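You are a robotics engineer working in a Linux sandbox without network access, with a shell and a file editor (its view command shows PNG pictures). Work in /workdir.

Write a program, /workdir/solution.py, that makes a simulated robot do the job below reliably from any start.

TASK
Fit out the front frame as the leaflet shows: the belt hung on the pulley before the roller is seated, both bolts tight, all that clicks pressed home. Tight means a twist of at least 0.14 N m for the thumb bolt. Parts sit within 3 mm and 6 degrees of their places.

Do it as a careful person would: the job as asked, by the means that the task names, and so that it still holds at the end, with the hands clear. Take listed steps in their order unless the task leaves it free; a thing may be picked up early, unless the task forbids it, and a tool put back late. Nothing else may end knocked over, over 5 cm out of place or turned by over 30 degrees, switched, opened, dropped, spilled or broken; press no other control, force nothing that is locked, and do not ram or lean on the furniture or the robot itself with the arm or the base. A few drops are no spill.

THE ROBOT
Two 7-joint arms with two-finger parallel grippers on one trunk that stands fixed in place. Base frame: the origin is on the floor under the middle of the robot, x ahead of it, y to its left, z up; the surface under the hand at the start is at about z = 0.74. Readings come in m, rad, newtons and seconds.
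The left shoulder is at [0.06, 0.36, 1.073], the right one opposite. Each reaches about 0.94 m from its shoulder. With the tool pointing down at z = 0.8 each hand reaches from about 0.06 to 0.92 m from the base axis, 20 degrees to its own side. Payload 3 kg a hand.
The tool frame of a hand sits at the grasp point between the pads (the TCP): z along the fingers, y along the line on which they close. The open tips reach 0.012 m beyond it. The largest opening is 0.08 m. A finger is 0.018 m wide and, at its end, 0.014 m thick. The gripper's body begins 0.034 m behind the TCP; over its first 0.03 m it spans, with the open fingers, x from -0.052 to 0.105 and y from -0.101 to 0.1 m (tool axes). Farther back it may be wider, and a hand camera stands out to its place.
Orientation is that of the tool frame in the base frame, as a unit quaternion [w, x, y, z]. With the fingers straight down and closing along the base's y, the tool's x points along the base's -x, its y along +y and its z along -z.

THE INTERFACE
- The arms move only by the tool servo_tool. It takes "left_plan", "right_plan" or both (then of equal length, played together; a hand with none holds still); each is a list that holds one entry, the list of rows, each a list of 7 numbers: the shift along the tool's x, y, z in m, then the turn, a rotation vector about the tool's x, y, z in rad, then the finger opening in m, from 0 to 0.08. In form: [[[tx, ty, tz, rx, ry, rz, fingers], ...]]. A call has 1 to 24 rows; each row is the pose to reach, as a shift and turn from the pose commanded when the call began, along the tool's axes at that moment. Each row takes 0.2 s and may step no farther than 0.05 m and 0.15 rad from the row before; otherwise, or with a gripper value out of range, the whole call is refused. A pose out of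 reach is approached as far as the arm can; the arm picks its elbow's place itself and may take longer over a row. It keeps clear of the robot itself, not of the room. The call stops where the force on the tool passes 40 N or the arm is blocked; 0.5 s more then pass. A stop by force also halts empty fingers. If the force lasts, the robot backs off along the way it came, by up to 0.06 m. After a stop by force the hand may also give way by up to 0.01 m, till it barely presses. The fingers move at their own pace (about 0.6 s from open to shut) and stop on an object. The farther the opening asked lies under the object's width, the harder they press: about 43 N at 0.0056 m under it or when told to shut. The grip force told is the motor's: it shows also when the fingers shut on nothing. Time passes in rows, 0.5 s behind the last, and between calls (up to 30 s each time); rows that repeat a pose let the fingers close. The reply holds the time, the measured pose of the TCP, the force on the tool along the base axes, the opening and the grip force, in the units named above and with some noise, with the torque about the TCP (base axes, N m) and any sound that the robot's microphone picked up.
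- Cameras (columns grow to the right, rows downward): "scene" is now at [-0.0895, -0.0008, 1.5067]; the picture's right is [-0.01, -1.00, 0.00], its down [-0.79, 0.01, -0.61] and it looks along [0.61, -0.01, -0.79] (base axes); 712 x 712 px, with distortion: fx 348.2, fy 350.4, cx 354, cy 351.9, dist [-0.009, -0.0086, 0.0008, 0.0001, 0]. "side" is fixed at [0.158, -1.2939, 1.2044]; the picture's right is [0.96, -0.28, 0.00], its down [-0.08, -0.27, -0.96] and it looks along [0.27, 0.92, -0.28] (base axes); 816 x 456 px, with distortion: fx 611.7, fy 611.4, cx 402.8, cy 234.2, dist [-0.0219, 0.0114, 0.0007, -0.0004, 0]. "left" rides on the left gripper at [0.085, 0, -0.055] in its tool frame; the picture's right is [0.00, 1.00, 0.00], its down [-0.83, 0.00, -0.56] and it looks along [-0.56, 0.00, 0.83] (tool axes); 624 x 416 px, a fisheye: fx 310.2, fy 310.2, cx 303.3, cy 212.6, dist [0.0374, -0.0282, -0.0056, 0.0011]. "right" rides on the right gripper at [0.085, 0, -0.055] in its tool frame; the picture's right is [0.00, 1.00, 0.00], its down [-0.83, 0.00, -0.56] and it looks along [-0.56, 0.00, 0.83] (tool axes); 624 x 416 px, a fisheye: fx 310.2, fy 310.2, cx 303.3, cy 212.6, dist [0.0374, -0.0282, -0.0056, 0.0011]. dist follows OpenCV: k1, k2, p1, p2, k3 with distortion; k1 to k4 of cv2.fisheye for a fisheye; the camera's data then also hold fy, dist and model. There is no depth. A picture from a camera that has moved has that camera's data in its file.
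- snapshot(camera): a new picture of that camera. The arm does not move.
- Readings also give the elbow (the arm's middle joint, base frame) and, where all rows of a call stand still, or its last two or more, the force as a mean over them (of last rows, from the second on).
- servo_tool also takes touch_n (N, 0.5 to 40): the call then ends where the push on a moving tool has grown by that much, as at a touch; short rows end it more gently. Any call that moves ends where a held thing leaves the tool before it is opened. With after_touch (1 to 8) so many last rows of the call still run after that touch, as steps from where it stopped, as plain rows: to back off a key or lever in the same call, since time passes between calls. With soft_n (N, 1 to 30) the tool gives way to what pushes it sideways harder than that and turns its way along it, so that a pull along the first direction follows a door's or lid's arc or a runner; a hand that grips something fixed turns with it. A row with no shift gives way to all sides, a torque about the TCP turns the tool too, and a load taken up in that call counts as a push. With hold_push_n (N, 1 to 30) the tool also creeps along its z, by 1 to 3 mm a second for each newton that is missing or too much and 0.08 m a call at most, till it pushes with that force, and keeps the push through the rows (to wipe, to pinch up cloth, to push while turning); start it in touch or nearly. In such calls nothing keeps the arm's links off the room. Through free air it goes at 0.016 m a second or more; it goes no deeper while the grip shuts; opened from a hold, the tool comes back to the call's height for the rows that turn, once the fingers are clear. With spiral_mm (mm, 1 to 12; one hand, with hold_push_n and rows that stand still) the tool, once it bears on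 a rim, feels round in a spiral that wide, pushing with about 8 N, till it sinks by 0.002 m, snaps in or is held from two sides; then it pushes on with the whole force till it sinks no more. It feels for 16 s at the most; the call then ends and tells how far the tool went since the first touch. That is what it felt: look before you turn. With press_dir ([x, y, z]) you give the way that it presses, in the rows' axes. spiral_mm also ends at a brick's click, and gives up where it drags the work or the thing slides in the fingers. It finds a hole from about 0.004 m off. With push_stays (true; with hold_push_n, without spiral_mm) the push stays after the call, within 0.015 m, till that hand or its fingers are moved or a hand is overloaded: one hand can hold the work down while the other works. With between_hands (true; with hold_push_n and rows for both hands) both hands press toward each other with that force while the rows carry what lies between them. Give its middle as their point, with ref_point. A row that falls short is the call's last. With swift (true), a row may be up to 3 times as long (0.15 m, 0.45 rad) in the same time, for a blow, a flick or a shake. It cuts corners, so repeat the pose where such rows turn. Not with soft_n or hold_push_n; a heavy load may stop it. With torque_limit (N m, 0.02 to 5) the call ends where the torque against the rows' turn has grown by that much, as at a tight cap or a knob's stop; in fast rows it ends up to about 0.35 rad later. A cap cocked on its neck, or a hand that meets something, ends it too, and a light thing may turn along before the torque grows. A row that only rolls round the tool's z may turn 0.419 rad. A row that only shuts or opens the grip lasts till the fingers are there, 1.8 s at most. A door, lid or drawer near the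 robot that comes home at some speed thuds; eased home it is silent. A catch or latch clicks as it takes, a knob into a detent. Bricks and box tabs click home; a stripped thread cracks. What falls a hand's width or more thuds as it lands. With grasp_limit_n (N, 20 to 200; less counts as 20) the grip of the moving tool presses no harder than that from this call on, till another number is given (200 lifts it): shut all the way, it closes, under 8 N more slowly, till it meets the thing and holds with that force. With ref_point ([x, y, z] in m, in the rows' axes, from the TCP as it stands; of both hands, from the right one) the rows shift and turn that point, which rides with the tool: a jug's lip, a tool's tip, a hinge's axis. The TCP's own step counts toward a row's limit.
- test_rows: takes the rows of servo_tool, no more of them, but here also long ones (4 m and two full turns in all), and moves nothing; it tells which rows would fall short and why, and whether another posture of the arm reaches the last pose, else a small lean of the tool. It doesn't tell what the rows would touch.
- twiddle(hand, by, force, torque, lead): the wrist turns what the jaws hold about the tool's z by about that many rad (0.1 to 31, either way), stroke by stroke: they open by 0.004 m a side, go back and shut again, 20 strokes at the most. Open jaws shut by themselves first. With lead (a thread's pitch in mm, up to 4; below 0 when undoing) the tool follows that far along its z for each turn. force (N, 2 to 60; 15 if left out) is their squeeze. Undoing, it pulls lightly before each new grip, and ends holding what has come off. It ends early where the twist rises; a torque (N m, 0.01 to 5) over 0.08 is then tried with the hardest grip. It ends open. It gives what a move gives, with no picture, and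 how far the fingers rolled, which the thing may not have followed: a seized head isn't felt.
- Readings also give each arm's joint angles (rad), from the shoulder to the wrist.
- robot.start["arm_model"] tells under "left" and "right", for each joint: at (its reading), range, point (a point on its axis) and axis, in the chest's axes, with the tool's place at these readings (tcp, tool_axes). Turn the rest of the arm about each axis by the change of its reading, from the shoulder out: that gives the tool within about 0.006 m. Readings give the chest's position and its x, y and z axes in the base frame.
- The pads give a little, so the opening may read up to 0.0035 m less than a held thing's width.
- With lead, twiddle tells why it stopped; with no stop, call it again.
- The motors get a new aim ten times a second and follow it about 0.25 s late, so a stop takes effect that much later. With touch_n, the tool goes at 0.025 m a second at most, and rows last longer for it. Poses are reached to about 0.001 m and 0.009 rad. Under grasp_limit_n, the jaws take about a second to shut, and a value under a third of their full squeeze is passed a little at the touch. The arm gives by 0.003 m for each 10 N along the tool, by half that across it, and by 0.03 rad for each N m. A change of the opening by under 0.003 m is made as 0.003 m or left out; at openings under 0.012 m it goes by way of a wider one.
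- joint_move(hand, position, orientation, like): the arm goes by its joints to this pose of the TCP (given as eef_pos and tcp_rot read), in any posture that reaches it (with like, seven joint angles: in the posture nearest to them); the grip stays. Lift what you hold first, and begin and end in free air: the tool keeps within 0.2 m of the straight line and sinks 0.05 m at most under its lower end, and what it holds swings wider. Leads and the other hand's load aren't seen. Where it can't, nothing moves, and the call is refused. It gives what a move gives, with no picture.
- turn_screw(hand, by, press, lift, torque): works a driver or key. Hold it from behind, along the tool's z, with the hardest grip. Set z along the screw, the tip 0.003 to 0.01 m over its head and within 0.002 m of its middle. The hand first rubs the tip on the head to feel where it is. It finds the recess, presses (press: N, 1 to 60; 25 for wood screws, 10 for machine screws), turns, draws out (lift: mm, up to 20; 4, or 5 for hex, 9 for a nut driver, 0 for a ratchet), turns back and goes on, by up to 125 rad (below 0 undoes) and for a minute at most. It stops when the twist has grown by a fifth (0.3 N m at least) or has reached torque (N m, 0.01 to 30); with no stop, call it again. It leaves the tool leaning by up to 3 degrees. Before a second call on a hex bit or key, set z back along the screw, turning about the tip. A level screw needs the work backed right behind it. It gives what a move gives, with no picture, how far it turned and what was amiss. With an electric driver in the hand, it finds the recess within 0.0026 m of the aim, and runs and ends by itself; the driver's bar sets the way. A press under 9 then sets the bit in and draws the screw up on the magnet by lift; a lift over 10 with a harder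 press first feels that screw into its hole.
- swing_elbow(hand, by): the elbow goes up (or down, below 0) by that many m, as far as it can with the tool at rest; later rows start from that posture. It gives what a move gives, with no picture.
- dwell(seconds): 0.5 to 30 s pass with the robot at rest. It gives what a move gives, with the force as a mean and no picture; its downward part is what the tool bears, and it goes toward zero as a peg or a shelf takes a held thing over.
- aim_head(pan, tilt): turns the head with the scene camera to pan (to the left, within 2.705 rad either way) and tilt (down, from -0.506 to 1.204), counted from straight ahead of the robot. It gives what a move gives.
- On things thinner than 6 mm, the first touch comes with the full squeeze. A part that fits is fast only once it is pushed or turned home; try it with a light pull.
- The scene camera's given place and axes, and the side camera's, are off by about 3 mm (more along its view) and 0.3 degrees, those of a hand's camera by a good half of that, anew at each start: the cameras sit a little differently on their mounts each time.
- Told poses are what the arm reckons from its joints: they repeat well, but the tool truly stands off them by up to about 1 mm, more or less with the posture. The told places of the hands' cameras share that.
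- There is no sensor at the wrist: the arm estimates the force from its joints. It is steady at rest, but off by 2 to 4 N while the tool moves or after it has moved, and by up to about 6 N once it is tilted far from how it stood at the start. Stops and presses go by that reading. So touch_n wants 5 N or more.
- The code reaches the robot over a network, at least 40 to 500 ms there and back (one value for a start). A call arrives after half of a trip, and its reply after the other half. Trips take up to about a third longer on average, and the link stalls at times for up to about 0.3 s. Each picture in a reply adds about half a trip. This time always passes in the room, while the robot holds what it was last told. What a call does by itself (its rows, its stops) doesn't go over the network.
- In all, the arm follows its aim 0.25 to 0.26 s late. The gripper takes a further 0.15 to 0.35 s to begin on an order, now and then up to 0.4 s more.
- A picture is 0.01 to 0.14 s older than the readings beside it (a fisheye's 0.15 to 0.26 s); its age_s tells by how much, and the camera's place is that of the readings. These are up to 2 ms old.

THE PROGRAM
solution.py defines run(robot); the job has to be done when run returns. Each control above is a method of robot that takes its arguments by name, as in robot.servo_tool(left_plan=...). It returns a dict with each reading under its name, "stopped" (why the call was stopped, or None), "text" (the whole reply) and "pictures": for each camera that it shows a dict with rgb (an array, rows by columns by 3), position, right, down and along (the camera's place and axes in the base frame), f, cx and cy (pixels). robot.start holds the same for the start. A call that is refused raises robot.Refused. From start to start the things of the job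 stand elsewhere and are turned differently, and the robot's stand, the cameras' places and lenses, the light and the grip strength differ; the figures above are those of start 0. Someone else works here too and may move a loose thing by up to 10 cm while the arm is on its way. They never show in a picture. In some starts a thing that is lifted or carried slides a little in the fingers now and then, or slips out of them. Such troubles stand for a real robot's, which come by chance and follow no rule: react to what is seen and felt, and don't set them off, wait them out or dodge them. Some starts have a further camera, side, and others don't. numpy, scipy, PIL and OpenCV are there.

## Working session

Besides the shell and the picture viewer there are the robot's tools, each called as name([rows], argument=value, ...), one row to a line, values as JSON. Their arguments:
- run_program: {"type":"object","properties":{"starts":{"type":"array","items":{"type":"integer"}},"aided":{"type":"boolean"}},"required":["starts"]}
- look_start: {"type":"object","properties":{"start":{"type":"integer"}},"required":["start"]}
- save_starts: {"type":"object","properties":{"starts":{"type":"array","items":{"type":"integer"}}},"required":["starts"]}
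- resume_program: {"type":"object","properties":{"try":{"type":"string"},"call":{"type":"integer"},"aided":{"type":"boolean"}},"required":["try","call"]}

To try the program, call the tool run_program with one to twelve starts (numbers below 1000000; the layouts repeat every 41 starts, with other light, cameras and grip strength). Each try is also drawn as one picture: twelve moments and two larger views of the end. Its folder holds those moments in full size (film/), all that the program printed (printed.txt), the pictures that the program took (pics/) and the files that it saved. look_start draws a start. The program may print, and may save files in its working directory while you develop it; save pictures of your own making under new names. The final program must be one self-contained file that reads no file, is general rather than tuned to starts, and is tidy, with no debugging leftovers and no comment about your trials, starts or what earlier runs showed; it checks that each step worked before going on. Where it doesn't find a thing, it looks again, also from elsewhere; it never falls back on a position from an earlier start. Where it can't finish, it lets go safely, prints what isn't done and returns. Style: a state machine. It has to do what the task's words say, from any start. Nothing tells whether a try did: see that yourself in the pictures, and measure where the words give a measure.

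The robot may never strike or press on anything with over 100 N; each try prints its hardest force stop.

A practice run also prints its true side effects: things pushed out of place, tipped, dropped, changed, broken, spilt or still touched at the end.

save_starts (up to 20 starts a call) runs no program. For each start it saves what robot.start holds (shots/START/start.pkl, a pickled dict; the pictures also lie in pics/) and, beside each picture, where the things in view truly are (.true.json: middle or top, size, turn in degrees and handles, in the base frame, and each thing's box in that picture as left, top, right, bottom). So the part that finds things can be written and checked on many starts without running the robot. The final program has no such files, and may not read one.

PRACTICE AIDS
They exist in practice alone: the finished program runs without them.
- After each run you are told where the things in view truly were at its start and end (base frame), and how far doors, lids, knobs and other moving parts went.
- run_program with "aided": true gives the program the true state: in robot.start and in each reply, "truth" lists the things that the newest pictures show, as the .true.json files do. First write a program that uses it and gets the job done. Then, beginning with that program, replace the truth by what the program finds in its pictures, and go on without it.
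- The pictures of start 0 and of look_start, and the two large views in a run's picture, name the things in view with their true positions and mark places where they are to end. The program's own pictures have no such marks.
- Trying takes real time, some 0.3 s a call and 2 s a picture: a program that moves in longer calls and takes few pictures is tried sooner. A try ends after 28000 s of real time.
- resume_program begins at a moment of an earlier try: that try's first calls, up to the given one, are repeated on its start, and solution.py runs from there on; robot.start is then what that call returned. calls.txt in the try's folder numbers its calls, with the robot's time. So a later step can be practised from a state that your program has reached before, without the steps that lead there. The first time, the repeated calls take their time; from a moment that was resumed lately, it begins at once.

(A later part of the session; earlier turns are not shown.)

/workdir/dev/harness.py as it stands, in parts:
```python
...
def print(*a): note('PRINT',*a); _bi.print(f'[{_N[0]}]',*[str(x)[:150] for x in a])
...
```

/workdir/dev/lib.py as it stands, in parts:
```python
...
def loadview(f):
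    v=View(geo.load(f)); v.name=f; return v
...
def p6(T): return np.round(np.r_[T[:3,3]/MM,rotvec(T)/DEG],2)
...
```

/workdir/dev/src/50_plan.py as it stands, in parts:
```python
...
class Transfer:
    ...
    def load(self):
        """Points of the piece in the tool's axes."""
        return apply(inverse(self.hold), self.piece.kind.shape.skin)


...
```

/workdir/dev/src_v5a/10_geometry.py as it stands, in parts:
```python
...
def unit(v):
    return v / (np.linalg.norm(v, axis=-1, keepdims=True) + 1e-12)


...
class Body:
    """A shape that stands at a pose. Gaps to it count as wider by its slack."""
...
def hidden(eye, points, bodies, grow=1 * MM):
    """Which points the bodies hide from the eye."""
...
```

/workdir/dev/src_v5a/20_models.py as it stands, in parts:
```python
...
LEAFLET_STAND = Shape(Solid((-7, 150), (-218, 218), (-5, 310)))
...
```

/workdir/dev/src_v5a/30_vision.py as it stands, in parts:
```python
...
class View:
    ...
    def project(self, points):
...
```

run_program(starts=[89,109,106,69,70,71,72,73,75,76,77,78])

```text
start 89: the program ran to its end; ended at 2255 s after 886 calls; force stops 1, the hardest at 40 N; side effects: none; picture: runs/046_start89/film.png
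truly, at the start (base frame, m): drive roller middle [0.313, -0.015, 0.813], turned -90.0 degrees; ribbed belt middle [0.324, -0.406, 0.744], turned -90.0 degrees; frame wheel middle [0.44, 0.39, 0.769], turned -90.0 degrees; motor pad middle [0.598, 0.353, 0.749], turned -112.0 degrees; frame wheel middle [0.44, -0.42, 0.769], turned -90.0 degrees; motor pad middle [0.64, -0.356, 0.749], turned -78.0 degrees; finned power module middle [0.313, 0.348, 0.755], turned -81.0 degrees; capacitor middle [0.377, 0.415, 0.758], turned -86.0 degrees; cord grommet middle [0.334, 0.198, 0.751], turned -11.0 degrees; wheel hood middle [0.455, 0.266, 0.754], turned -94.0 degrees; deck cushion middle [0.593, 0.255, 0.747], turned -69.0 degrees; corner bumper middle [0.679, 0.279, 0.75], turned -66.0 degrees; thumb bolt middle [0.525, 0.39, 0.763], turned -90.0 degrees; wheel hood middle [0.449, -0.359, 0.754], turned -100.0 degrees; deck cushion middle [0.533, -0.325, 0.747], turned -111.0 degrees; corner bumper middle [0.467, -0.293, 0.75], turned -119.0 degrees
truly, at the end (base frame, m): drive roller middle [0.313, -0.061, 0.813], turned -90.0 degrees; ribbed belt middle [0.324, -0.406, 0.744], turned -90.0 degrees; frame wheel middle [0.737, 0.226, 0.754], turned -96.0 degrees; motor pad middle [0.548, -0.125, 0.783], turned -92.0 degrees; frame wheel middle [0.539, 0.226, 0.785], turned -90.0 degrees; motor pad middle [0.548, -0.055, 0.783], turned -65.0 degrees; finned power module middle [0.542, 0.116, 0.789], turned -90.0 degrees; capacitor middle [0.542, 0.015, 0.792], turned -177.0 degrees; cord grommet middle [0.6, -0.015, 0.809], turned -90.0 degrees; wheel hood middle [0.455, 0.266, 0.754], turned -94.0 degrees; deck cushion middle [0.593, 0.255, 0.747], turned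 -69.0 degrees; corner bumper middle [0.703, 0.284, 0.75], turned -41.0 degrees; thumb bolt middle [0.525, 0.39, 0.763], turned -90.0 degrees; wheel hood middle [0.449, -0.359, 0.754], turned -100.0 degrees; deck cushion middle [0.533, -0.325, 0.747], turned -111.0 degrees; corner bumper middle [0.467, -0.293, 0.75], turned -119.0 degrees
breaker, grasp: the hand met something on its way down
wheel, carry: stopped in row 14 (left hand): the held thing left the tool; the commanded pose is now the measured one
Not done: wheel, hood, hood, thumb bolt, thumb bolt, bumper, cushion, bumper, cushion, belt, roller

start 109: the program ran to its end; ended at 1417 s after 486 calls; force stops 1, the hardest at 40 N; side effects: none; picture: runs/046_start109/film.png
truly, at the start (base frame, m): drive roller middle [0.463, 0.035, 0.813], turned -90.0 degrees; ribbed belt middle [0.471, -0.342, 0.744], turned -95.0 degrees; frame wheel middle [0.59, 0.44, 0.769], turned -90.0 degrees; motor pad middle [0.82, 0.38, 0.749], turned -56.0 degrees; frame wheel middle [0.59, -0.37, 0.769], turned -90.0 degrees; motor pad middle [0.769, -0.359, 0.749], turned -127.0 degrees; finned power module middle [0.459, 0.409, 0.755], turned -76.0 degrees; capacitor middle [0.534, 0.458, 0.758], turned -94.0 degrees; cord grommet middle [0.445, 0.259, 0.751], turned -17.0 degrees; wheel hood middle [0.592, 0.359, 0.754], turned -81.0 degrees; deck cushion middle [0.658, 0.307, 0.747], turned -82.0 degrees; corner bumper middle [0.734, 0.363, 0.75], turned -67.0 degrees; thumb bolt middle [0.675, 0.44, 0.763], turned -90.0 degrees; wheel hood middle [0.594, -0.303, 0.754], turned -81.0 degrees; deck cushion middle [0.607, -0.247, 0.747], turned -84.0 degrees; corner bumper middle [0.79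, -0.29, 0.75], turned -61.0 degrees
truly, at the end (base frame, m): drive roller middle [0.59, 0.035, 0.814], turned -90.0 degrees; ribbed belt middle [0.59, -0.129, 0.8], turned 0.0 degrees; frame wheel middle [0.691, 0.276, 0.785], turned -90.0 degrees; motor pad middle [0.698, -0.075, 0.783], turned -69.0 degrees; frame wheel middle [0.69, -0.206, 0.785], turned -90.0 degrees; motor pad middle [0.698, -0.005, 0.783], turned -126.0 degrees; finned power module middle [0.692, 0.166, 0.789], turned -90.0 degrees; capacitor middle [0.691, 0.065, 0.792], turned -139.0 degrees; cord grommet middle [0.749, 0.035, 0.809], turned -90.0 degrees; wheel hood middle [0.69, 0.276, 0.804], turned -90.0 degrees; deck cushion middle [0.548, 0.245, 0.817], turned 73.0 degrees; corner bumper middle [0.75, 0.233, 0.82], turned -67.0 degrees; thumb bolt middle [0.59, 0.245, 0.816], turned -120.0 degrees; wheel hood middle [0.69, -0.206, 0.804], turned -90.0 degrees; deck cushion middle [0.548, -0.175, 0.817], turned -115.0 degrees; corner bumper middle [0.75, -0.163, 0.82], turned -91.0 degrees
cushion, carry: it has slid too far in the fingers
All parts are fitted.

start 106: the program ran to its end; ended at 1971 s after 642 calls; force stops 1, the hardest at 40 N; side effects: none; picture: runs/046_start106/film.png
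truly, at the start (base frame, m): drive roller middle [0.313, -0.015, 0.813], turned -90.0 degrees; ribbed belt middle [0.306, -0.373, 0.744], turned -92.0 degrees; frame wheel middle [0.44, 0.39, 0.769], turned -90.0 degrees; motor pad middle [0.575, 0.357, 0.749], turned -86.0 degrees; frame wheel middle [0.44, -0.42, 0.769], turned -90.0 degrees; motor pad middle [0.594, -0.445, 0.749], turned -53.0 degrees; finned power module middle [0.313, 0.364, 0.755], turned -82.0 degrees; capacitor middle [0.382, 0.399, 0.758], turned -101.0 degrees; cord grommet middle [0.358, 0.263, 0.751], turned 2.0 degrees; wheel hood middle [0.453, 0.292, 0.754], turned -127.0 degrees; deck cushion middle [0.597, 0.257, 0.747], turned -122.0 degrees; corner bumper middle [0.716, 0.291, 0.75], turned -80.0 degrees; thumb bolt middle [0.525, 0.39, 0.763], turned -90.0 degrees; wheel hood middle [0.434, -0.321, 0.754], turned -62.0 degrees; deck cushion middle [0.652, -0.224, 0.747], turned -82.0 degrees; corner bumper middle [0.657, -0.319, 0.75], turned -107.0 degrees
truly, at the end (base frame, m): drive roller middle [0.44, -0.015, 0.814], turned -90.0 degrees; ribbed belt middle [0.44, -0.178, 0.8], turned 0.0 degrees; frame wheel middle [0.54, 0.226, 0.785], turned -90.0 degrees; motor pad middle [0.548, -0.125, 0.783], turned -71.0 degrees; frame wheel middle [0.539, -0.256, 0.785], turned -90.0 degrees; motor pad middle [0.548, -0.055, 0.783], turned -51.0 degrees; finned power module middle [0.542, 0.116, 0.789], turned -90.0 degrees; capacitor middle [0.543, 0.015, 0.792], turned -145.0 degrees; cord grommet middle [0.6, -0.015, 0.809], turned -90.0 degrees; wheel hood middle [0.54, 0.226, 0.804], turned -90.0 degrees; deck cushion middle [0.398, 0.195, 0.817], turned 56.0 degrees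; corner bumper middle [0.6, 0.183, 0.82], turned -109.0 degrees; thumb bolt middle [0.44, 0.195, 0.816], turned -120.0 degrees; wheel hood middle [0.54, -0.256, 0.804], turned -90.0 degrees; deck cushion middle [0.398, -0.225, 0.817], turned -102.0 degrees; corner bumper middle [0.6, -0.213, 0.82], turned 36.0 degrees
bumper, grasp: the fingers closed to 25 mm
All parts are fitted.

start 69: the program ran to its end; ended at 1659 s after 554 calls; force stops 0; side effects: none; picture: runs/046_start69/film.png
truly, at the start (base frame, m): drive roller middle [0.313, -0.015, 0.813], turned -90.0 degrees; ribbed belt middle [0.31, -0.406, 0.744], turned -99.0 degrees; frame wheel middle [0.44, 0.39, 0.769], turned -90.0 degrees; motor pad middle [0.606, 0.405, 0.749], turned -88.0 degrees; frame wheel middle [0.44, -0.42, 0.769], turned -90.0 degrees; motor pad middle [0.644, -0.435, 0.749], turned -76.0 degrees; finned power module middle [0.288, 0.354, 0.755], turned -90.0 degrees; capacitor middle [0.366, 0.388, 0.758], turned -75.0 degrees; cord grommet middle [0.37, 0.29, 0.751], turned 5.0 degrees; wheel hood middle [0.452, 0.31, 0.754], turned -78.0 degrees; deck cushion middle [0.432, 0.256, 0.747], turned -94.0 degrees; corner bumper middle [0.578, 0.302, 0.75], turned -89.0 degrees; thumb bolt middle [0.525, 0.39, 0.763], turned -90.0 degrees; wheel hood middle [0.444, -0.361, 0.754], turned -88.0 degrees; deck cushion middle [0.615, -0.317, 0.747], turned -79.0 degrees; corner bumper middle [0.658, -0.26, 0.75], turned -55.0 degrees
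truly, at the end (base frame, m): drive roller middle [0.44, -0.015, 0.814], turned -90.0 degrees; ribbed belt middle [0.44, -0.179, 0.8], turned -1.0 degrees; frame wheel middle [0.54, 0.226, 0.785], turned -90.0 degrees; motor pad middle [0.548, -0.125, 0.783], turned -88.0 degrees; frame wheel middle [0.54, -0.256, 0.785], turned -90.0 degrees; motor pad middle [0.548, -0.055, 0.783], turned -73.0 degrees; finned power module middle [0.542, 0.116, 0.789], turned -90.0 degrees; capacitor middle [0.542, 0.015, 0.792], turned -120.0 degrees; cord grommet middle [0.6, -0.015, 0.809], turned -90.0 degrees; wheel hood middle [0.54, 0.226, 0.804], turned -90.0 degrees; deck cushion middle [0.398, 0.195, 0.817], turned -170.0 degrees; corner bumper middle [0.6, 0.183, 0.82], turned -58.0 degrees; thumb bolt middle [0.44, 0.195, 0.816], turned -119.0 degrees; wheel hood middle [0.54, -0.256, 0.804], turned -90.0 degrees; deck cushion middle [0.398, -0.225, 0.817], turned -138.0 degrees; corner bumper middle [0.6, -0.213, 0.82], turned -126.0 degrees
power module, carry: stopped in row 5 (right hand): the held thing left the tool; the commanded pose is now the measured one
breaker, carry: it has left the fingers
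switch, carry: stopped in row 19 (right hand): the held thing left the tool; the commanded pose is now the measured one
All parts are fitted.

start 70: the program ran to its end; ended at 1660 s after 589 calls; force stops 4, the hardest at 40 N; side effects: none; picture: runs/046_start70/film.png
truly, at the start (base frame, m): drive roller middle [0.313, -0.015, 0.813], turned -90.0 degrees; ribbed belt middle [0.309, -0.385, 0.744], turned -82.0 degrees; frame wheel middle [0.44, 0.39, 0.769], turned -90.0 degrees; motor pad middle [0.609, 0.357, 0.749], turned -79.0 degrees; frame wheel middle [0.44, -0.42, 0.769], turned -90.0 degrees; motor pad middle [0.596, -0.321, 0.749], turned -67.0 degrees; finned power module middle [0.297, 0.357, 0.755], turned -95.0 degrees; capacitor middle [0.384, 0.339, 0.758], turned -100.0 degrees; cord grommet middle [0.315, 0.18, 0.751], turned 21.0 degrees; wheel hood middle [0.447, 0.268, 0.754], turned -119.0 degrees; deck cushion middle [0.66, 0.266, 0.747], turned -85.0 degrees; corner bumper middle [0.603, 0.266, 0.75], turned -108.0 degrees; thumb bolt middle [0.525, 0.39, 0.763], turned -90.0 degrees; wheel hood middle [0.434, -0.314, 0.754], turned -97.0 degrees; deck cushion middle [0.514, -0.347, 0.747], turned -117.0 degrees; corner bumper middle [0.698, -0.28, 0.75], turned -128.0 degrees
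truly, at the end (base frame, m): drive roller middle [0.44, -0.015, 0.814], turned -90.0 degrees; ribbed belt middle [0.44, -0.178, 0.8], turned 0.0 degrees; frame wheel middle [0.54, 0.227, 0.785], turned -90.0 degrees; motor pad middle [0.548, -0.124, 0.783], turned -64.0 degrees; frame wheel middle [0.54, -0.256, 0.785], turned -90.0 degrees; motor pad middle [0.548, -0.055, 0.783], turned -127.0 degrees; finned power module middle [0.542, 0.116, 0.789], turned -90.0 degrees; capacitor middle [0.542, 0.016, 0.792], turned -175.0 degrees; cord grommet middle [0.6, -0.015, 0.809], turned -90.0 degrees; wheel hood middle [0.54, 0.226, 0.804], turned -90.0 degrees; deck cushion middle [0.398, 0.195, 0.817], turned -10.0 degrees; corner bumper middle [0.6, 0.183, 0.82], turned 47.0 degrees; thumb bolt middle [0.44, 0.195, 0.816], turned -119.0 degrees; wheel hood middle [0.54, -0.256, 0.804], turned -90.0 degrees; deck cushion middle [0.398, -0.225, 0.817], turned -132.0 degrees; corner bumper middle [0.6, -0.213, 0.82], turned -101.0 degrees
bumper, carry: stopped in row 16 (left hand): the held thing left the tool; the commanded pose is now the measured one
All parts are fitted.

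start 71: the program ran to its end; ended at 1427 s after 526 calls; force stops 2, the hardest at 40 N; side effects: none; picture: runs/046_start71/film.png
truly, at the start (base frame, m): drive roller middle [0.313, -0.015, 0.813], turned -90.0 degrees; ribbed belt middle [0.328, -0.424, 0.744], turned -93.0 degrees; frame wheel middle [0.44, 0.39, 0.769], turned -90.0 degrees; motor pad middle [0.623, 0.392, 0.749], turned -56.0 degrees; frame wheel middle [0.44, -0.42, 0.769], turned -90.0 degrees; motor pad middle [0.712, -0.382, 0.749], turned -118.0 degrees; finned power module middle [0.281, 0.353, 0.755], turned -87.0 degrees; capacitor middle [0.349, 0.336, 0.758], turned -92.0 degrees; cord grommet middle [0.378, 0.282, 0.751], turned 13.0 degrees; wheel hood middle [0.465, 0.275, 0.754], turned -116.0 degrees; deck cushion middle [0.571, 0.334, 0.747], turned -73.0 degrees; corner bumper middle [0.607, 0.287, 0.75], turned -91.0 degrees; thumb bolt middle [0.525, 0.39, 0.763], turned -90.0 degrees; wheel hood middle [0.437, -0.311, 0.754], turned -66.0 degrees; deck cushion middle [0.534, -0.342, 0.747], turned -119.0 degrees; corner bumper middle [0.587, -0.365, 0.75], turned -92.0 degrees
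truly, at the end (base frame, m): drive roller middle [0.44, -0.015, 0.814], turned -90.0 degrees; ribbed belt middle [0.44, -0.179, 0.8], turned 0.0 degrees; frame wheel middle [0.541, 0.225, 0.785], turned -90.0 degrees; motor pad middle [0.548, -0.125, 0.783], turned -56.0 degrees; frame wheel middle [0.539, -0.256, 0.785], turned -90.0 degrees; motor pad middle [0.548, -0.055, 0.783], turned -133.0 degrees; finned power module middle [0.542, 0.115, 0.789], turned -90.0 degrees; capacitor middle [0.542, 0.015, 0.792], turned -92.0 degrees; cord grommet middle [0.6, -0.015, 0.809], turned 90.0 degrees; wheel hood middle [0.54, 0.226, 0.804], turned -90.0 degrees; deck cushion middle [0.398, 0.195, 0.817], turned -92.0 degrees; corner bumper middle [0.6, 0.183, 0.82], turned 121.0 degrees; thumb bolt middle [0.44, 0.195, 0.816], turned -119.0 degrees; wheel hood middle [0.54, -0.256, 0.804], turned -90.0 degrees; deck cushion middle [0.398, -0.225, 0.817], turned 179.0 degrees; corner bumper middle [0.6, -0.213, 0.82], turned -107.0 degrees
All parts are fitted.

start 72: the program ran to its end; ended at 1544 s after 529 calls; force stops 2, the hardest at 40 N; side effects: none; picture: runs/046_start72/film.png
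truly, at the start (base frame, m): drive roller middle [0.313, -0.015, 0.813], turned -90.0 degrees; ribbed belt middle [0.333, -0.374, 0.744], turned -92.0 degrees; frame wheel middle [0.44, 0.39, 0.769], turned -90.0 degrees; motor pad middle [0.728, 0.381, 0.749], turned -88.0 degrees; frame wheel middle [0.44, -0.42, 0.769], turned -90.0 degrees; motor pad middle [0.63, -0.426, 0.749], turned -83.0 degrees; finned power module middle [0.305, 0.349, 0.755], turned -90.0 degrees; capacitor middle [0.371, 0.402, 0.758], turned -87.0 degrees; cord grommet middle [0.348, 0.236, 0.751], turned -20.0 degrees; wheel hood middle [0.445, 0.292, 0.754], turned -99.0 degrees; deck cushion middle [0.526, 0.335, 0.747], turned -107.0 degrees; corner bumper middle [0.671, 0.295, 0.75], turned -88.0 degrees; thumb bolt middle [0.525, 0.39, 0.763], turned -90.0 degrees; wheel hood middle [0.46, -0.305, 0.754], turned -49.0 degrees; deck cushion middle [0.584, -0.352, 0.747], turned -107.0 degrees; corner bumper middle [0.678, -0.3, 0.75], turned -77.0 degrees
truly, at the end (base frame, m): drive roller middle [0.44, -0.015, 0.814], turned -90.0 degrees; ribbed belt middle [0.44, -0.179, 0.8], turned 0.0 degrees; frame wheel middle [0.54, 0.226, 0.785], turned 89.0 degrees; motor pad middle [0.548, -0.125, 0.783], turned -86.0 degrees; frame wheel middle [0.541, -0.256, 0.785], turned -90.0 degrees; motor pad middle [0.548, -0.055, 0.783], turned -71.0 degrees; finned power module middle [0.542, 0.116, 0.789], turned -90.0 degrees; capacitor middle [0.543, 0.015, 0.792], turned 167.0 degrees; cord grommet middle [0.6, -0.015, 0.809], turned 90.0 degrees; wheel hood middle [0.54, 0.226, 0.804], turned -90.0 degrees; deck cushion middle [0.398, 0.195, 0.817], turned -77.0 degrees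; corner bumper middle [0.6, 0.183, 0.82], turned -154.0 degrees; thumb bolt middle [0.44, 0.195, 0.816], turned -120.0 degrees; wheel hood middle [0.54, -0.256, 0.804], turned -90.0 degrees; deck cushion middle [0.398, -0.225, 0.817], turned -155.0 degrees; corner bumper middle [0.6, -0.213, 0.82], turned -138.0 degrees
motor pad, carry: stopped in row 6 (right hand): the held thing left the tool; the commanded pose is now the measured one
switch, carry: stopped in row 2 (left hand): the force on the tool passed its limit at 40 N (the readings are from after the stop); the commanded pose is now the measured one
bumper, carry: stopped in row 9 (left hand): the held thing left the tool; the commanded pose is now the measured one
All parts are fitted.

start 73: the program ran to its end; ended at 1296 s after 452 calls; force stops 1, the hardest at 40 N; side effects: none; picture: runs/046_start73/film.png
truly, at the start (base frame, m): drive roller middle [0.513, -0.015, 0.813], turned -90.0 degrees; ribbed belt middle [0.541, -0.409, 0.744], turned -90.0 degrees; frame wheel middle [0.64, 0.39, 0.769], turned -90.0 degrees; motor pad middle [0.814, 0.385, 0.749], turned -65.0 degrees; frame wheel middle [0.64, -0.42, 0.769], turned -90.0 degrees; motor pad middle [0.813, -0.41, 0.749], turned -84.0 degrees; finned power module middle [0.494, 0.362, 0.755], turned -86.0 degrees; capacitor middle [0.564, 0.344, 0.758], turned -102.0 degrees; cord grommet middle [0.552, 0.228, 0.751], turned 0.0 degrees; wheel hood middle [0.663, 0.268, 0.754], turned -104.0 degrees; deck cushion middle [0.73, 0.315, 0.747], turned -103.0 degrees; corner bumper middle [0.822, 0.267, 0.75], turned -65.0 degrees; thumb bolt middle [0.725, 0.39, 0.763], turned -90.0 degrees; wheel hood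 middle [0.651, -0.305, 0.754], turned -99.0 degrees; deck cushion middle [0.749, -0.368, 0.747], turned -73.0 degrees; corner bumper middle [0.82, -0.31, 0.75], turned -101.0 degrees
truly, at the end (base frame, m): drive roller middle [0.641, -0.015, 0.814], turned -90.0 degrees; ribbed belt middle [0.641, -0.178, 0.8], turned 1.0 degrees; frame wheel middle [0.74, 0.227, 0.785], turned -89.0 degrees; motor pad middle [0.748, -0.124, 0.783], turned -51.0 degrees; frame wheel middle [0.74, -0.255, 0.785], turned -90.0 degrees; motor pad middle [0.748, -0.055, 0.783], turned -84.0 degrees; finned power module middle [0.742, 0.116, 0.789], turned -90.0 degrees; capacitor middle [0.742, 0.015, 0.792], turned -71.0 degrees; cord grommet middle [0.8, -0.014, 0.809], turned 90.0 degrees; wheel hood middle [0.74, 0.226, 0.804], turned 90.0 degrees; deck cushion middle [0.598, 0.195, 0.817], turned -42.0 degrees; corner bumper middle [0.8, 0.183, 0.82], turned -49.0 degrees; thumb bolt middle [0.64, 0.195, 0.816], turned -120.0 degrees; wheel hood middle [0.74, -0.256, 0.804], turned -90.0 degrees; deck cushion middle [0.598, -0.225, 0.817], turned -102.0 degrees; corner bumper middle [0.8, -0.213, 0.82], turned -163.0 degrees
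switch, approach: the arm fell short
All parts are fitted.

start 75: the program ran to its end; ended at 1518 s after 486 calls; force stops 1, the hardest at 40 N; side effects: none; picture: runs/046_start75/film.png
truly, at the start (base frame, m): drive roller middle [0.413, -0.015, 0.813], turned -90.0 degrees; ribbed belt middle [0.432, -0.389, 0.744], turned -80.0 degrees; frame wheel middle [0.54, 0.39, 0.769], turned -90.0 degrees; motor pad middle [0.797, 0.331, 0.749], turned -86.0 degrees; frame wheel middle [0.54, -0.42, 0.769], turned -90.0 degrees; motor pad middle [0.744, -0.455, 0.749], turned -119.0 degrees; finned power module middle [0.41, 0.351, 0.755], turned -78.0 degrees; capacitor middle [0.481, 0.398, 0.758], turned -110.0 degrees; cord grommet middle [0.489, 0.338, 0.751], turned 4.0 degrees; wheel hood middle [0.557, 0.269, 0.754], turned -113.0 degrees; deck cushion middle [0.71, 0.336, 0.747], turned -115.0 degrees; corner bumper middle [0.765, 0.217, 0.75], turned -73.0 degrees; thumb bolt middle [0.625, 0.39, 0.763], turned -90.0 degrees; wheel hood middle [0.55, -0.292, 0.754], turned -96.0 degrees; deck cushion middle [0.73, -0.29, 0.747], turned -63.0 degrees; corner bumper middle [0.687, -0.361, 0.75], turned -73.0 degrees
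truly, at the end (base frame, m): drive roller middle [0.539, -0.015, 0.814], turned -90.0 degrees; ribbed belt middle [0.539, -0.179, 0.8], turned 0.0 degrees; frame wheel middle [0.64, 0.226, 0.785], turned -90.0 degrees; motor pad middle [0.648, -0.125, 0.783], turned -86.0 degrees; frame wheel middle [0.641, -0.256, 0.785], turned -90.0 degrees; motor pad middle [0.648, -0.055, 0.783], turned -117.0 degrees; finned power module middle [0.642, 0.116, 0.789], turned -90.0 degrees; capacitor middle [0.642, 0.016, 0.792], turned -170.0 degrees; cord grommet middle [0.7, -0.015, 0.809], turned 90.0 degrees; wheel hood middle [0.64, 0.226, 0.804], turned -90.0 degrees; deck cushion middle [0.498, 0.195, 0.817], turned -145.0 degrees; corner bumper middle [0.7, 0.183, 0.82], turned -86.0 degrees; thumb bolt middle [0.54, 0.195, 0.816], turned -120.0 degrees; wheel hood middle [0.64, -0.256, 0.804], turned -90.0 degrees; deck cushion middle [0.498, -0.225, 0.817], turned 176.0 degrees; corner bumper middle [0.7, -0.213, 0.82], turned -99.0 degrees
hood, carry: stopped in row 5 (right hand): the held thing left the tool; the commanded pose is now the measured one
All parts are fitted.

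start 76: the program ran to its end; ended at 1486 s after 510 calls; force stops 3, the hardest at 40 N; side effects: none; picture: runs/046_start76/film.png
truly, at the start (base frame, m): drive roller middle [0.313, -0.015, 0.813], turned -90.0 degrees; ribbed belt middle [0.32, -0.393, 0.744], turned -91.0 degrees; frame wheel middle [0.44, 0.39, 0.769], turned -90.0 degrees; motor pad middle [0.697, 0.39, 0.749], turned -69.0 degrees; frame wheel middle [0.44, -0.42, 0.769], turned -90.0 degrees; motor pad middle [0.621, -0.341, 0.749], turned -109.0 degrees; finned power module middle [0.284, 0.351, 0.755], turned -83.0 degrees; capacitor middle [0.373, 0.368, 0.758], turned -74.0 degrees; cord grommet middle [0.347, 0.227, 0.751], turned 6.0 degrees; wheel hood middle [0.441, 0.303, 0.754], turned -99.0 degrees; deck cushion middle [0.535, 0.332, 0.747], turned -64.0 degrees; corner bumper middle [0.598, 0.262, 0.75], turned -120.0 degrees; thumb bolt middle [0.525, 0.39, 0.763], turned -90.0 degrees; wheel hood middle [0.453, -0.296, 0.754], turned -66.0 degrees; deck cushion middle [0.449, -0.364, 0.747], turned -90.0 degrees; corner bumper middle [0.683, -0.24, 0.75], turned -95.0 degrees
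truly, at the end (base frame, m): drive roller middle [0.441, -0.015, 0.814], turned -90.0 degrees; ribbed belt middle [0.441, -0.179, 0.8], turned 0.0 degrees; frame wheel middle [0.54, 0.226, 0.785], turned -90.0 degrees; motor pad middle [0.548, -0.125, 0.783], turned -68.0 degrees; frame wheel middle [0.541, -0.256, 0.785], turned -90.0 degrees; motor pad middle [0.548, -0.055, 0.783], turned -157.0 degrees; finned power module middle [0.542, 0.116, 0.789], turned -90.0 degrees; capacitor middle [0.542, 0.016, 0.792], turned -135.0 degrees; cord grommet middle [0.6, -0.015, 0.809], turned -90.0 degrees; wheel hood middle [0.54, 0.226, 0.804], turned -90.0 degrees; deck cushion middle [0.398, 0.195, 0.817], turned -123.0 degrees; corner bumper middle [0.6, 0.183, 0.82], turned 57.0 degrees; thumb bolt middle [0.44, 0.195, 0.816], turned -120.0 degrees; wheel hood middle [0.54, -0.256, 0.804], turned -90.0 degrees; deck cushion middle [0.398, -0.225, 0.817], turned -105.0 degrees; corner bumper middle [0.6, -0.213, 0.82], turned 175.0 degrees
hood, carry: stopped in row 6 (right hand): the held thing left the tool; the commanded pose is now the measured one
All parts are fitted.

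start 77: the program ran to its end; ended at 1548 s after 507 calls; force stops 1, the hardest at 40 N; side effects: none; picture: runs/046_start77/film.png
truly, at the start (base frame, m): drive roller middle [0.313, -0.015, 0.813], turned -90.0 degrees; ribbed belt middle [0.333, -0.4, 0.744], turned -90.0 degrees; frame wheel middle [0.44, 0.39, 0.769], turned -90.0 degrees; motor pad middle [0.642, 0.348, 0.749], turned -59.0 degrees; frame wheel middle [0.44, -0.42, 0.769], turned -90.0 degrees; motor pad middle [0.659, -0.318, 0.749], turned -65.0 degrees; finned power module middle [0.305, 0.349, 0.755], turned -109.0 degrees; capacitor middle [0.38, 0.403, 0.758], turned -87.0 degrees; cord grommet middle [0.464, 0.26, 0.751], turned -8.0 degrees; wheel hood middle [0.467, 0.327, 0.754], turned -69.0 degrees; deck cushion middle [0.535, 0.25, 0.747], turned -92.0 degrees; corner bumper middle [0.675, 0.276, 0.75], turned -113.0 degrees; thumb bolt middle [0.525, 0.39, 0.763], turned -90.0 degrees; wheel hood middle [0.47, -0.327, 0.754], turned -79.0 degrees; deck cushion middle [0.595, -0.349, 0.747], turned -66.0 degrees; corner bumper middle [0.603, -0.278, 0.75], turned -62.0 degrees
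truly, at the end (base frame, m): drive roller middle [0.44, -0.015, 0.814], turned -90.0 degrees; ribbed belt middle [0.44, -0.178, 0.8], turned 0.0 degrees; frame wheel middle [0.54, 0.225, 0.785], turned -90.0 degrees; motor pad middle [0.548, -0.125, 0.783], turned -63.0 degrees; frame wheel middle [0.54, -0.255, 0.785], turned -90.0 degrees; motor pad middle [0.548, -0.055, 0.783], turned -125.0 degrees; finned power module middle [0.542, 0.116, 0.789], turned -90.0 degrees; capacitor middle [0.543, 0.016, 0.792], turned -131.0 degrees; cord grommet middle [0.6, -0.014, 0.809], turned 90.0 degrees; wheel hood middle [0.54, 0.226, 0.804], turned -90.0 degrees; deck cushion middle [0.398, 0.195, 0.817], turned 28.0 degrees; corner bumper middle [0.6, 0.183, 0.82], turned -146.0 degrees; thumb bolt middle [0.44, 0.195, 0.816], turned -120.0 degrees; wheel hood middle [0.54, -0.256, 0.804], turned -90.0 degrees; deck cushion middle [0.398, -0.225, 0.817], turned -112.0 degrees; corner bumper middle [0.6, -0.213, 0.82], turned -108.0 degrees
switch, release: the arm fell short
All parts are fitted.

start 78: the program ran to its end; ended at 1696 s after 563 calls; force stops 2, the hardest at 40 N; side effects: none; picture: runs/046_start78/film.png
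truly, at the start (base frame, m): drive roller middle [0.313, -0.015, 0.813], turned -90.0 degrees; ribbed belt middle [0.348, -0.427, 0.744], turned -88.0 degrees; frame wheel middle [0.44, 0.39, 0.769], turned -90.0 degrees; motor pad middle [0.703, 0.313, 0.749], turned -85.0 degrees; frame wheel middle [0.44, -0.42, 0.769], turned -90.0 degrees; motor pad middle [0.676, -0.353, 0.749], turned -90.0 degrees; finned power module middle [0.3, 0.37, 0.755], turned -86.0 degrees; capacitor middle [0.37, 0.385, 0.758], turned -100.0 degrees; cord grommet middle [0.329, 0.178, 0.751], turned 0.0 degrees; wheel hood middle [0.473, 0.28, 0.754], turned -100.0 degrees; deck cushion middle [0.608, 0.276, 0.747], turned -59.0 degrees; corner bumper middle [0.632, 0.334, 0.75], turned -72.0 degrees; thumb bolt middle [0.525, 0.39, 0.763], turned -90.0 degrees; wheel hood middle [0.43, -0.337, 0.754], turned -100.0 degrees; deck cushion middle [0.545, -0.354, 0.747], turned -108.0 degrees; corner bumper middle [0.612, -0.317, 0.75], turned -110.0 degrees
truly, at the end (base frame, m): drive roller middle [0.44, -0.015, 0.814], turned -90.0 degrees; ribbed belt middle [0.44, -0.179, 0.8], turned 0.0 degrees; frame wheel middle [0.541, 0.226, 0.785], turned -90.0 degrees; motor pad middle [0.547, -0.125, 0.783], turned -100.0 degrees; frame wheel middle [0.54, -0.256, 0.785], turned -90.0 degrees; motor pad middle [0.548, -0.055, 0.783], turned -92.0 degrees; finned power module middle [0.542, 0.116, 0.789], turned -90.0 degrees; capacitor middle [0.542, 0.015, 0.792], turned -146.0 degrees; cord grommet middle [0.599, -0.015, 0.809], turned 90.0 degrees; wheel hood middle [0.54, 0.226, 0.804], turned 90.0 degrees; deck cushion middle [0.398, 0.195, 0.817], turned -118.0 degrees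; corner bumper middle [0.6, 0.183, 0.82], turned -101.0 degrees; thumb bolt middle [0.44, 0.195, 0.816], turned -120.0 degrees; wheel hood middle [0.54, -0.256, 0.804], turned -90.0 degrees; deck cushion middle [0.398, -0.225, 0.817], turned -138.0 degrees; corner bumper middle [0.6, -0.213, 0.82], turned -155.0 degrees
capacitor, carry: stopped in row 7 (left hand): the held thing left the tool; the commanded pose is now the measured one
cord grommet, carry: stopped in row 17 (left hand): the arm was blocked (arm near the robot's body); the commanded pose is now the measured one
thumb bolt, carry: stopped in row 6 (right hand): the held thing left the tool; the commanded pose is now the measured one
All parts are fitted.
```

```bash
cd /workdir/runs/046_start89; grep -n snapshot calls.txt | wc -l; tail -3 calls.txt; ls film
```

```text
204
884 2244.6 s servo_tool
885 2244.8 s snapshot
886 2255.3 s servo_tool
00_0s.png
01_55s.png
02_135s.png
03_199s.png
04_320s.png
05_516s.png
06_818s.png
07_1074s.png
08_1329s.png
09_1550s.png
10_1913s.png
11_2255s.png
```

View /workdir/runs/046_start89/film.png

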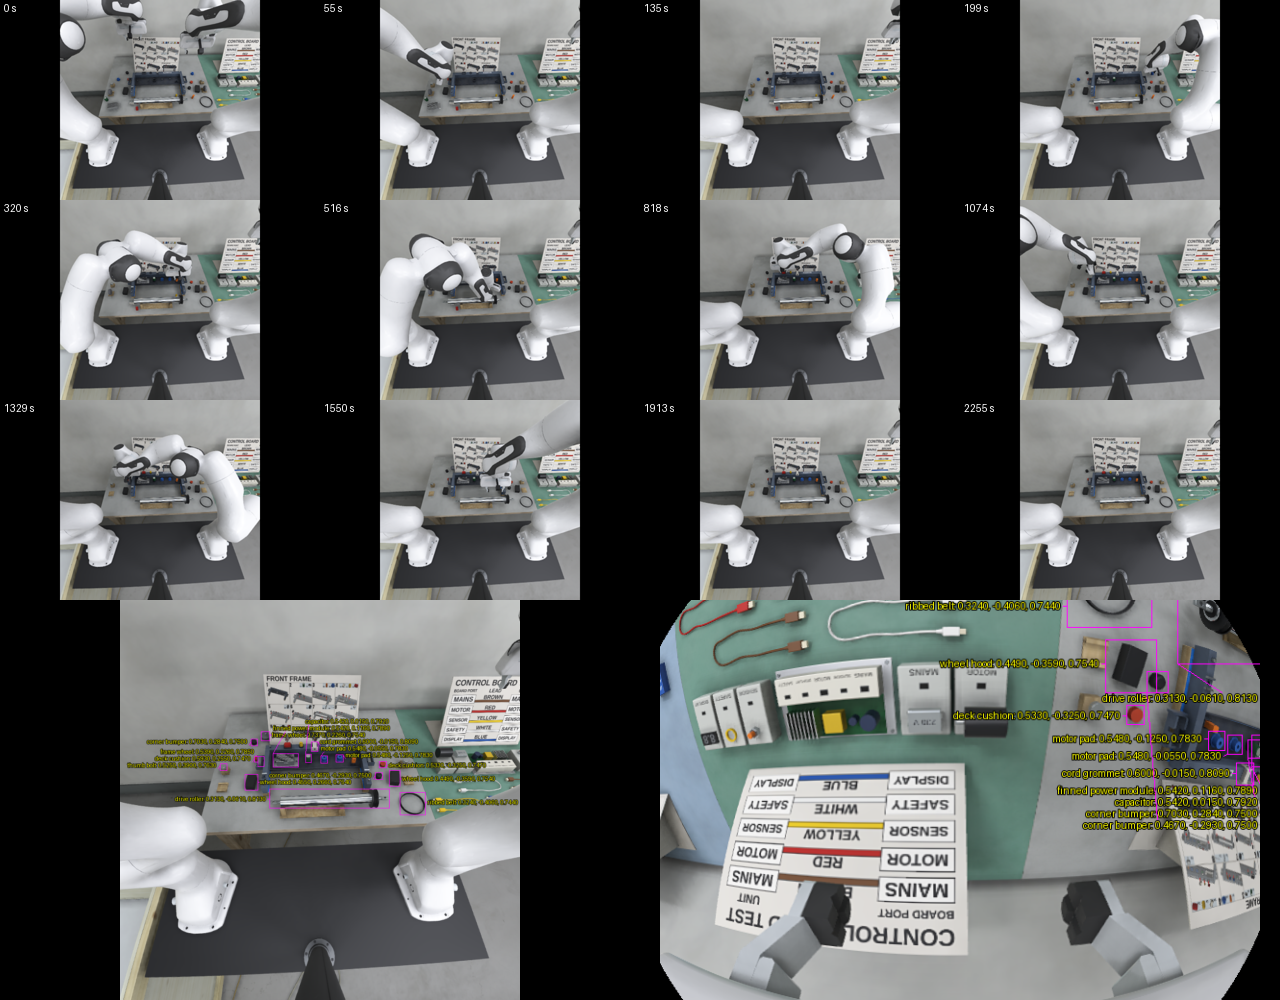

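```bash
cd /workdir/dev; export OMP_NUM_THREADS=1; cat > t74.py <<'E'
from drops import *
L=pickle.load(open('layouts.pkl','rb')); print('leaflet',p6(L[7][2]))
fs=sorted(glob.glob('/workdir/runs/046_start89/pics/*.png'),key=lambda f:int(f.split('/')[-1].split('_')[0]))
P=np.array([.737,.226,.754]); org=np.array([.5,-.015,.74]); res=[]
for f in fs[-110:]:
    j=json.load(open(f[:-3]+'json')); e=np.array(j['position']); d=P-e
    ang=np.degrees(np.arccos(unit(d)@np.array(j['along'])))
    if ang<60 and not hidden(e-org,(P-org+(0,.015,0))[None],[Body(LEAFLET_STAND,L[7][2])])[0]: res.append((np.linalg.norm(d),f,ang,e-org))
res.sort(key=lambda r:r[0]); ims=[]
for d,f,ang,e in res[:6]:
    print(f[-14:],round(d,3),round(ang),e); v=loadview(f); v.pose=v.told
    px=v.pixels(P[None])[0] if hasattr(v,'pixels') else v.project(P[None])[0]
    im=np.ascontiguousarray(cv2.imread(f)); cv2.circle(im,tuple(int(x) for x in np.ravel(px)[:2]),40,(255,0,255),1); ims.append(cv2.resize(im,None,fx=.7,fy=.7))
ims+=[ims[0]*0]*(6-len(ims))
cv2.imwrite('/tmp/g.png',np.vstack([np.hstack(ims[:3]),np.hstack(ims[3:])]))
E
python t74.py; grep -n -B1 -A5 "^LEAFLET" src/20_models.py; sed -n 1,155p src/45_bench.py
```

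```text
leaflet [178.5   10.     0.     1.05  29.99  -3.91]
s/509_left.png 0.191 55 [0.14 0.25 0.18]
s/720_left.png 0.211 57 [0.11 0.36 0.13]
s/946_left.png 0.216 58 [0.11 0.36 0.14]
s/672_left.png 0.227 1 [0.21 0.4  0.18]
s/838_left.png 0.228 2 [0.26 0.4  0.18]
s/678_left.png 0.228 1 [0.11 0.34 0.18]
49-
50:LEAFLET = Shape(Solid((0, 1), (-210, 210), (3, 303)), Solid((0, 0), (-200, 200), (11, 275)))
51:LEAFLET_STAND = Shape(Solid((-7, 150), (-218, 218), (-5, 310)))
52:LEAFLET_LEAN = pose(turn=30 * DEG * Y)
53-
54-
55-@dataclass(frozen=True)
56-class Paint:
57-    """A colour in shares of the table's, and how far shade may dim and light may raise it."""


# ------------------------------------------------------------------ what is known of the bench

@dataclass(eq=False)
class Piece:
    """One part. It has no pose while it is in a hand or not found."""
    kind: Kind
    pose: np.ndarray = None
    fitted: bool = False
    last: np.ndarray = None     # where it was last known
    fell: bool = False
    sought: bool = False


class Bench:
    """The things on the table, and ways for a hand among them."""

    def __init__(self):
        self.fixtures = [Body(shape, ORIGIN) for shape in (FRAME, STANDS, NEXT_JOB, TABLE)]
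        self.belt, self.roller = Piece(BELT), Piece(ROLLER)
        self.pieces = [Piece(kind) for kind, _ in STEPS if kind not in (BELT, ROLLER)] + [self.belt, self.roller]

    @property
    def found(self):
        return self.fixtures[-1].shape is LEAFLET_STAND

    def bodies(self, *but):
        return self.fixtures + [Body(p.kind.shape, p.pose) for p in self.pieces if p.pose is not None and p not in but]

    def look(self, hand, held=()):
        bodies = [*self.bodies(), *held]
        view = hand.look(bodies[1:])
        table = FLOOR[::2, ::2].reshape(-1, 3) * (1, 1, 0) + 2 * MM * Z
        view.balance(table[view.shows(table, bodies)])
        return view

    @property
    def missing(self):
        return [piece for piece in self.pieces if piece.pose is None and not piece.fitted]

    @property
    def loose(self):
        return [piece for piece in self.pieces if piece.pose is not None and not piece.fitted]

    def lose(self, piece):
        piece.last, piece.pose, piece.fell, piece.sought = piece.pose, None, False, False
        if piece is self.roller and self.belt.pose is not None and round_roller(self.belt.pose, piece.last):
            self.lose(self.belt)

    def lay(self, piece, place):
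        piece.pose = place
        if piece is self.roller and self.belt.fitted:
            self.belt.pose = hanging_belt(place)

    def discover(self, views, least):
        """Give the missing pieces that should be upright the best matches that the views hold for them."""
        def standing():
            return [piece for piece in self.missing
                    if not piece.fell and (piece.last is None or tilt_of(piece.last) < 20 * DEG)]

        for piece in standing():
            for stand in (stand for stand in piece.kind.stands if fits(piece.kind, stand, self.bodies())):
                match = locate(piece.kind, stand, views, self.bodies(), 3 * MM)
                note("  stand", piece.kind.name, p6(match.pose), match.score, match.share)  #DBG
                if piece.pose is None and match.score > least - 0.35 and match.share > 0.25:
                    piece.pose = match.pose
        while standing():
            wanted, matches = Counter(piece.kind for piece in standing()), []
            for kind, count in wanted.items():
                for match in candidates(kind, views, self.bodies()):
                    matches.append((match, kind))
                    count -= match.score > CLEAR_MATCH
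                    if not count:
                        break
            for match, kind in sorted(matches, key=lambda found: -found[0].score):
                piece = next((piece for piece in standing() if piece.kind is kind), None)
                note("  match", kind.name, p6(match.pose), match.score, match.share, piece is not None) if match.score > 0.6 else 0  #DBG
                if piece and match.score > least and match.share > 0.25 and fits(kind, match.pose, self.bodies()):
                    piece.pose = match.pose
            if len(standing()) == wanted.total():
                break

    def follow_up(self, views, point):
        """Match again the loose pieces near a point, since what has fallen there may have pushed them."""
        for piece in self.loose:
            if not piece.kind.stands and level_distance(piece.pose, pose(point)) < 50 * MM + piece.kind.shape.radius:
                match = locate(piece.kind, piece.pose, views, self.bodies(piece), 5 * MM)
                if match.score > FAIR_MATCH and match.share > 0.5 and tilt_of(piece.pose) < 20 * DEG:
                    piece.pose = match.pose

    def review(self, view, but=None):
        """Forget the places of loose pieces that are no longer there."""
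        for piece in self.loose:
            if piece is not but and np.linalg.norm(piece.pose[:3, 3] - view.eye) < SIGHT_RANGE:
                sights = sights_of(Body(piece.kind.shape, piece.pose), [view], self.bodies(piece), piece.kind.colour)
                steps = ticks(3 * MM, 1 * MM)
                match = judged(sights, best_shift(sights, piece.pose, grid(steps, steps, 0))[0])
                note("  review", piece.kind.name, p6(piece.pose), match.score, match.share) if match.share > 0.6 and match.score < 0.9 else 0  #DBG
                if match.share > 0.6 and match.score < NO_MATCH:
                    self.lose(piece)


class Hunt:
    """One search for the missing pieces: the views so far, and how much each spot is still worth a look."""

    MOST_LOOKS = 14

    def __init__(self, bench):
        self.bench, self.views, self.followed = bench, [], []
        self.spots = FLOOR[1::3, 1::3].reshape(-1, 3) + 12 * MM * Z
        self.worth = np.full(len(self.spots), 0.01)
        for piece in bench.missing:
            piece.sought = True
            self.worth += self.odds(piece, self.spots)
        self.worth /= self.worth.sum()

    @staticmethod
    def odds(piece, spots):
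        if piece.last is None:
            return np.where(spots[..., 0] < 0.24, 1, 0.2) * (spots[..., 2] < 20 * MM)
        off = spots - apply(piece.last, piece.kind.shape.painted.centre)
        return np.exp(-(np.linalg.norm(off[..., :2], axis=-1) / 0.12) ** 2)

    @property
    def over(self):
        return not self.bench.missing or len(self.views) == self.MOST_LOOKS

    def take(self, view):
        self.views.append(view)
        self.bench.review(view)
        near = np.linalg.norm(self.spots - view.eye, axis=1) < SIGHT_RANGE
        self.worth[near & view.shows(self.spots, self.bench.bodies())] *= 0.15
        note("  search", len(self.views), self.worth.sum(), [p.kind.name for p in self.bench.missing][:5])  #DBG
        if self.worth.sum() < 0.2:
            self.bench.discover(self.views, FAIR_MATCH if len(self.views) > 4 else CLEAR_MATCH)

    def next_lead(self):
        """A missing piece and the place most worth a close look for it, if any. A cue that has misled counts less."""
        leads = []
        for piece in self.bench.missing:
            if self.worth.sum() < 0.3 and (piece.last is not None or len(self.views) > self.MOST_LOOKS / 2):
                followed = [(cue, point) for kind, cue, point in self.followed if kind is piece.kind]
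                for clarity, cue, point in likely_points(piece.kind, self.views, self.bench.bodies()):
                    clarity *= 0.5 + 0.5 * self.odds(piece, point)
                    fresh = all(np.linalg.norm(point - old) > 20 * MM for _, old in followed)
                    if fresh and clarity > 0.8 / (1 + len(self.views)):
                        leads.append((clarity * 0.85 ** sum(old is cue for old, _ in followed), piece, cue, point))
        note("  leads", [(round(float(s), 2), (p / MM).round().tolist()) for s, *_, p in sorted(leads, key=itemgetter(0))[::-1][:3]])  #DBG
        if not leads:
            return None
        _, piece, cue, point = max(leads, key=itemgetter(0))
        self.followed.append((piece.kind, cue, point))
        return piece, point
```

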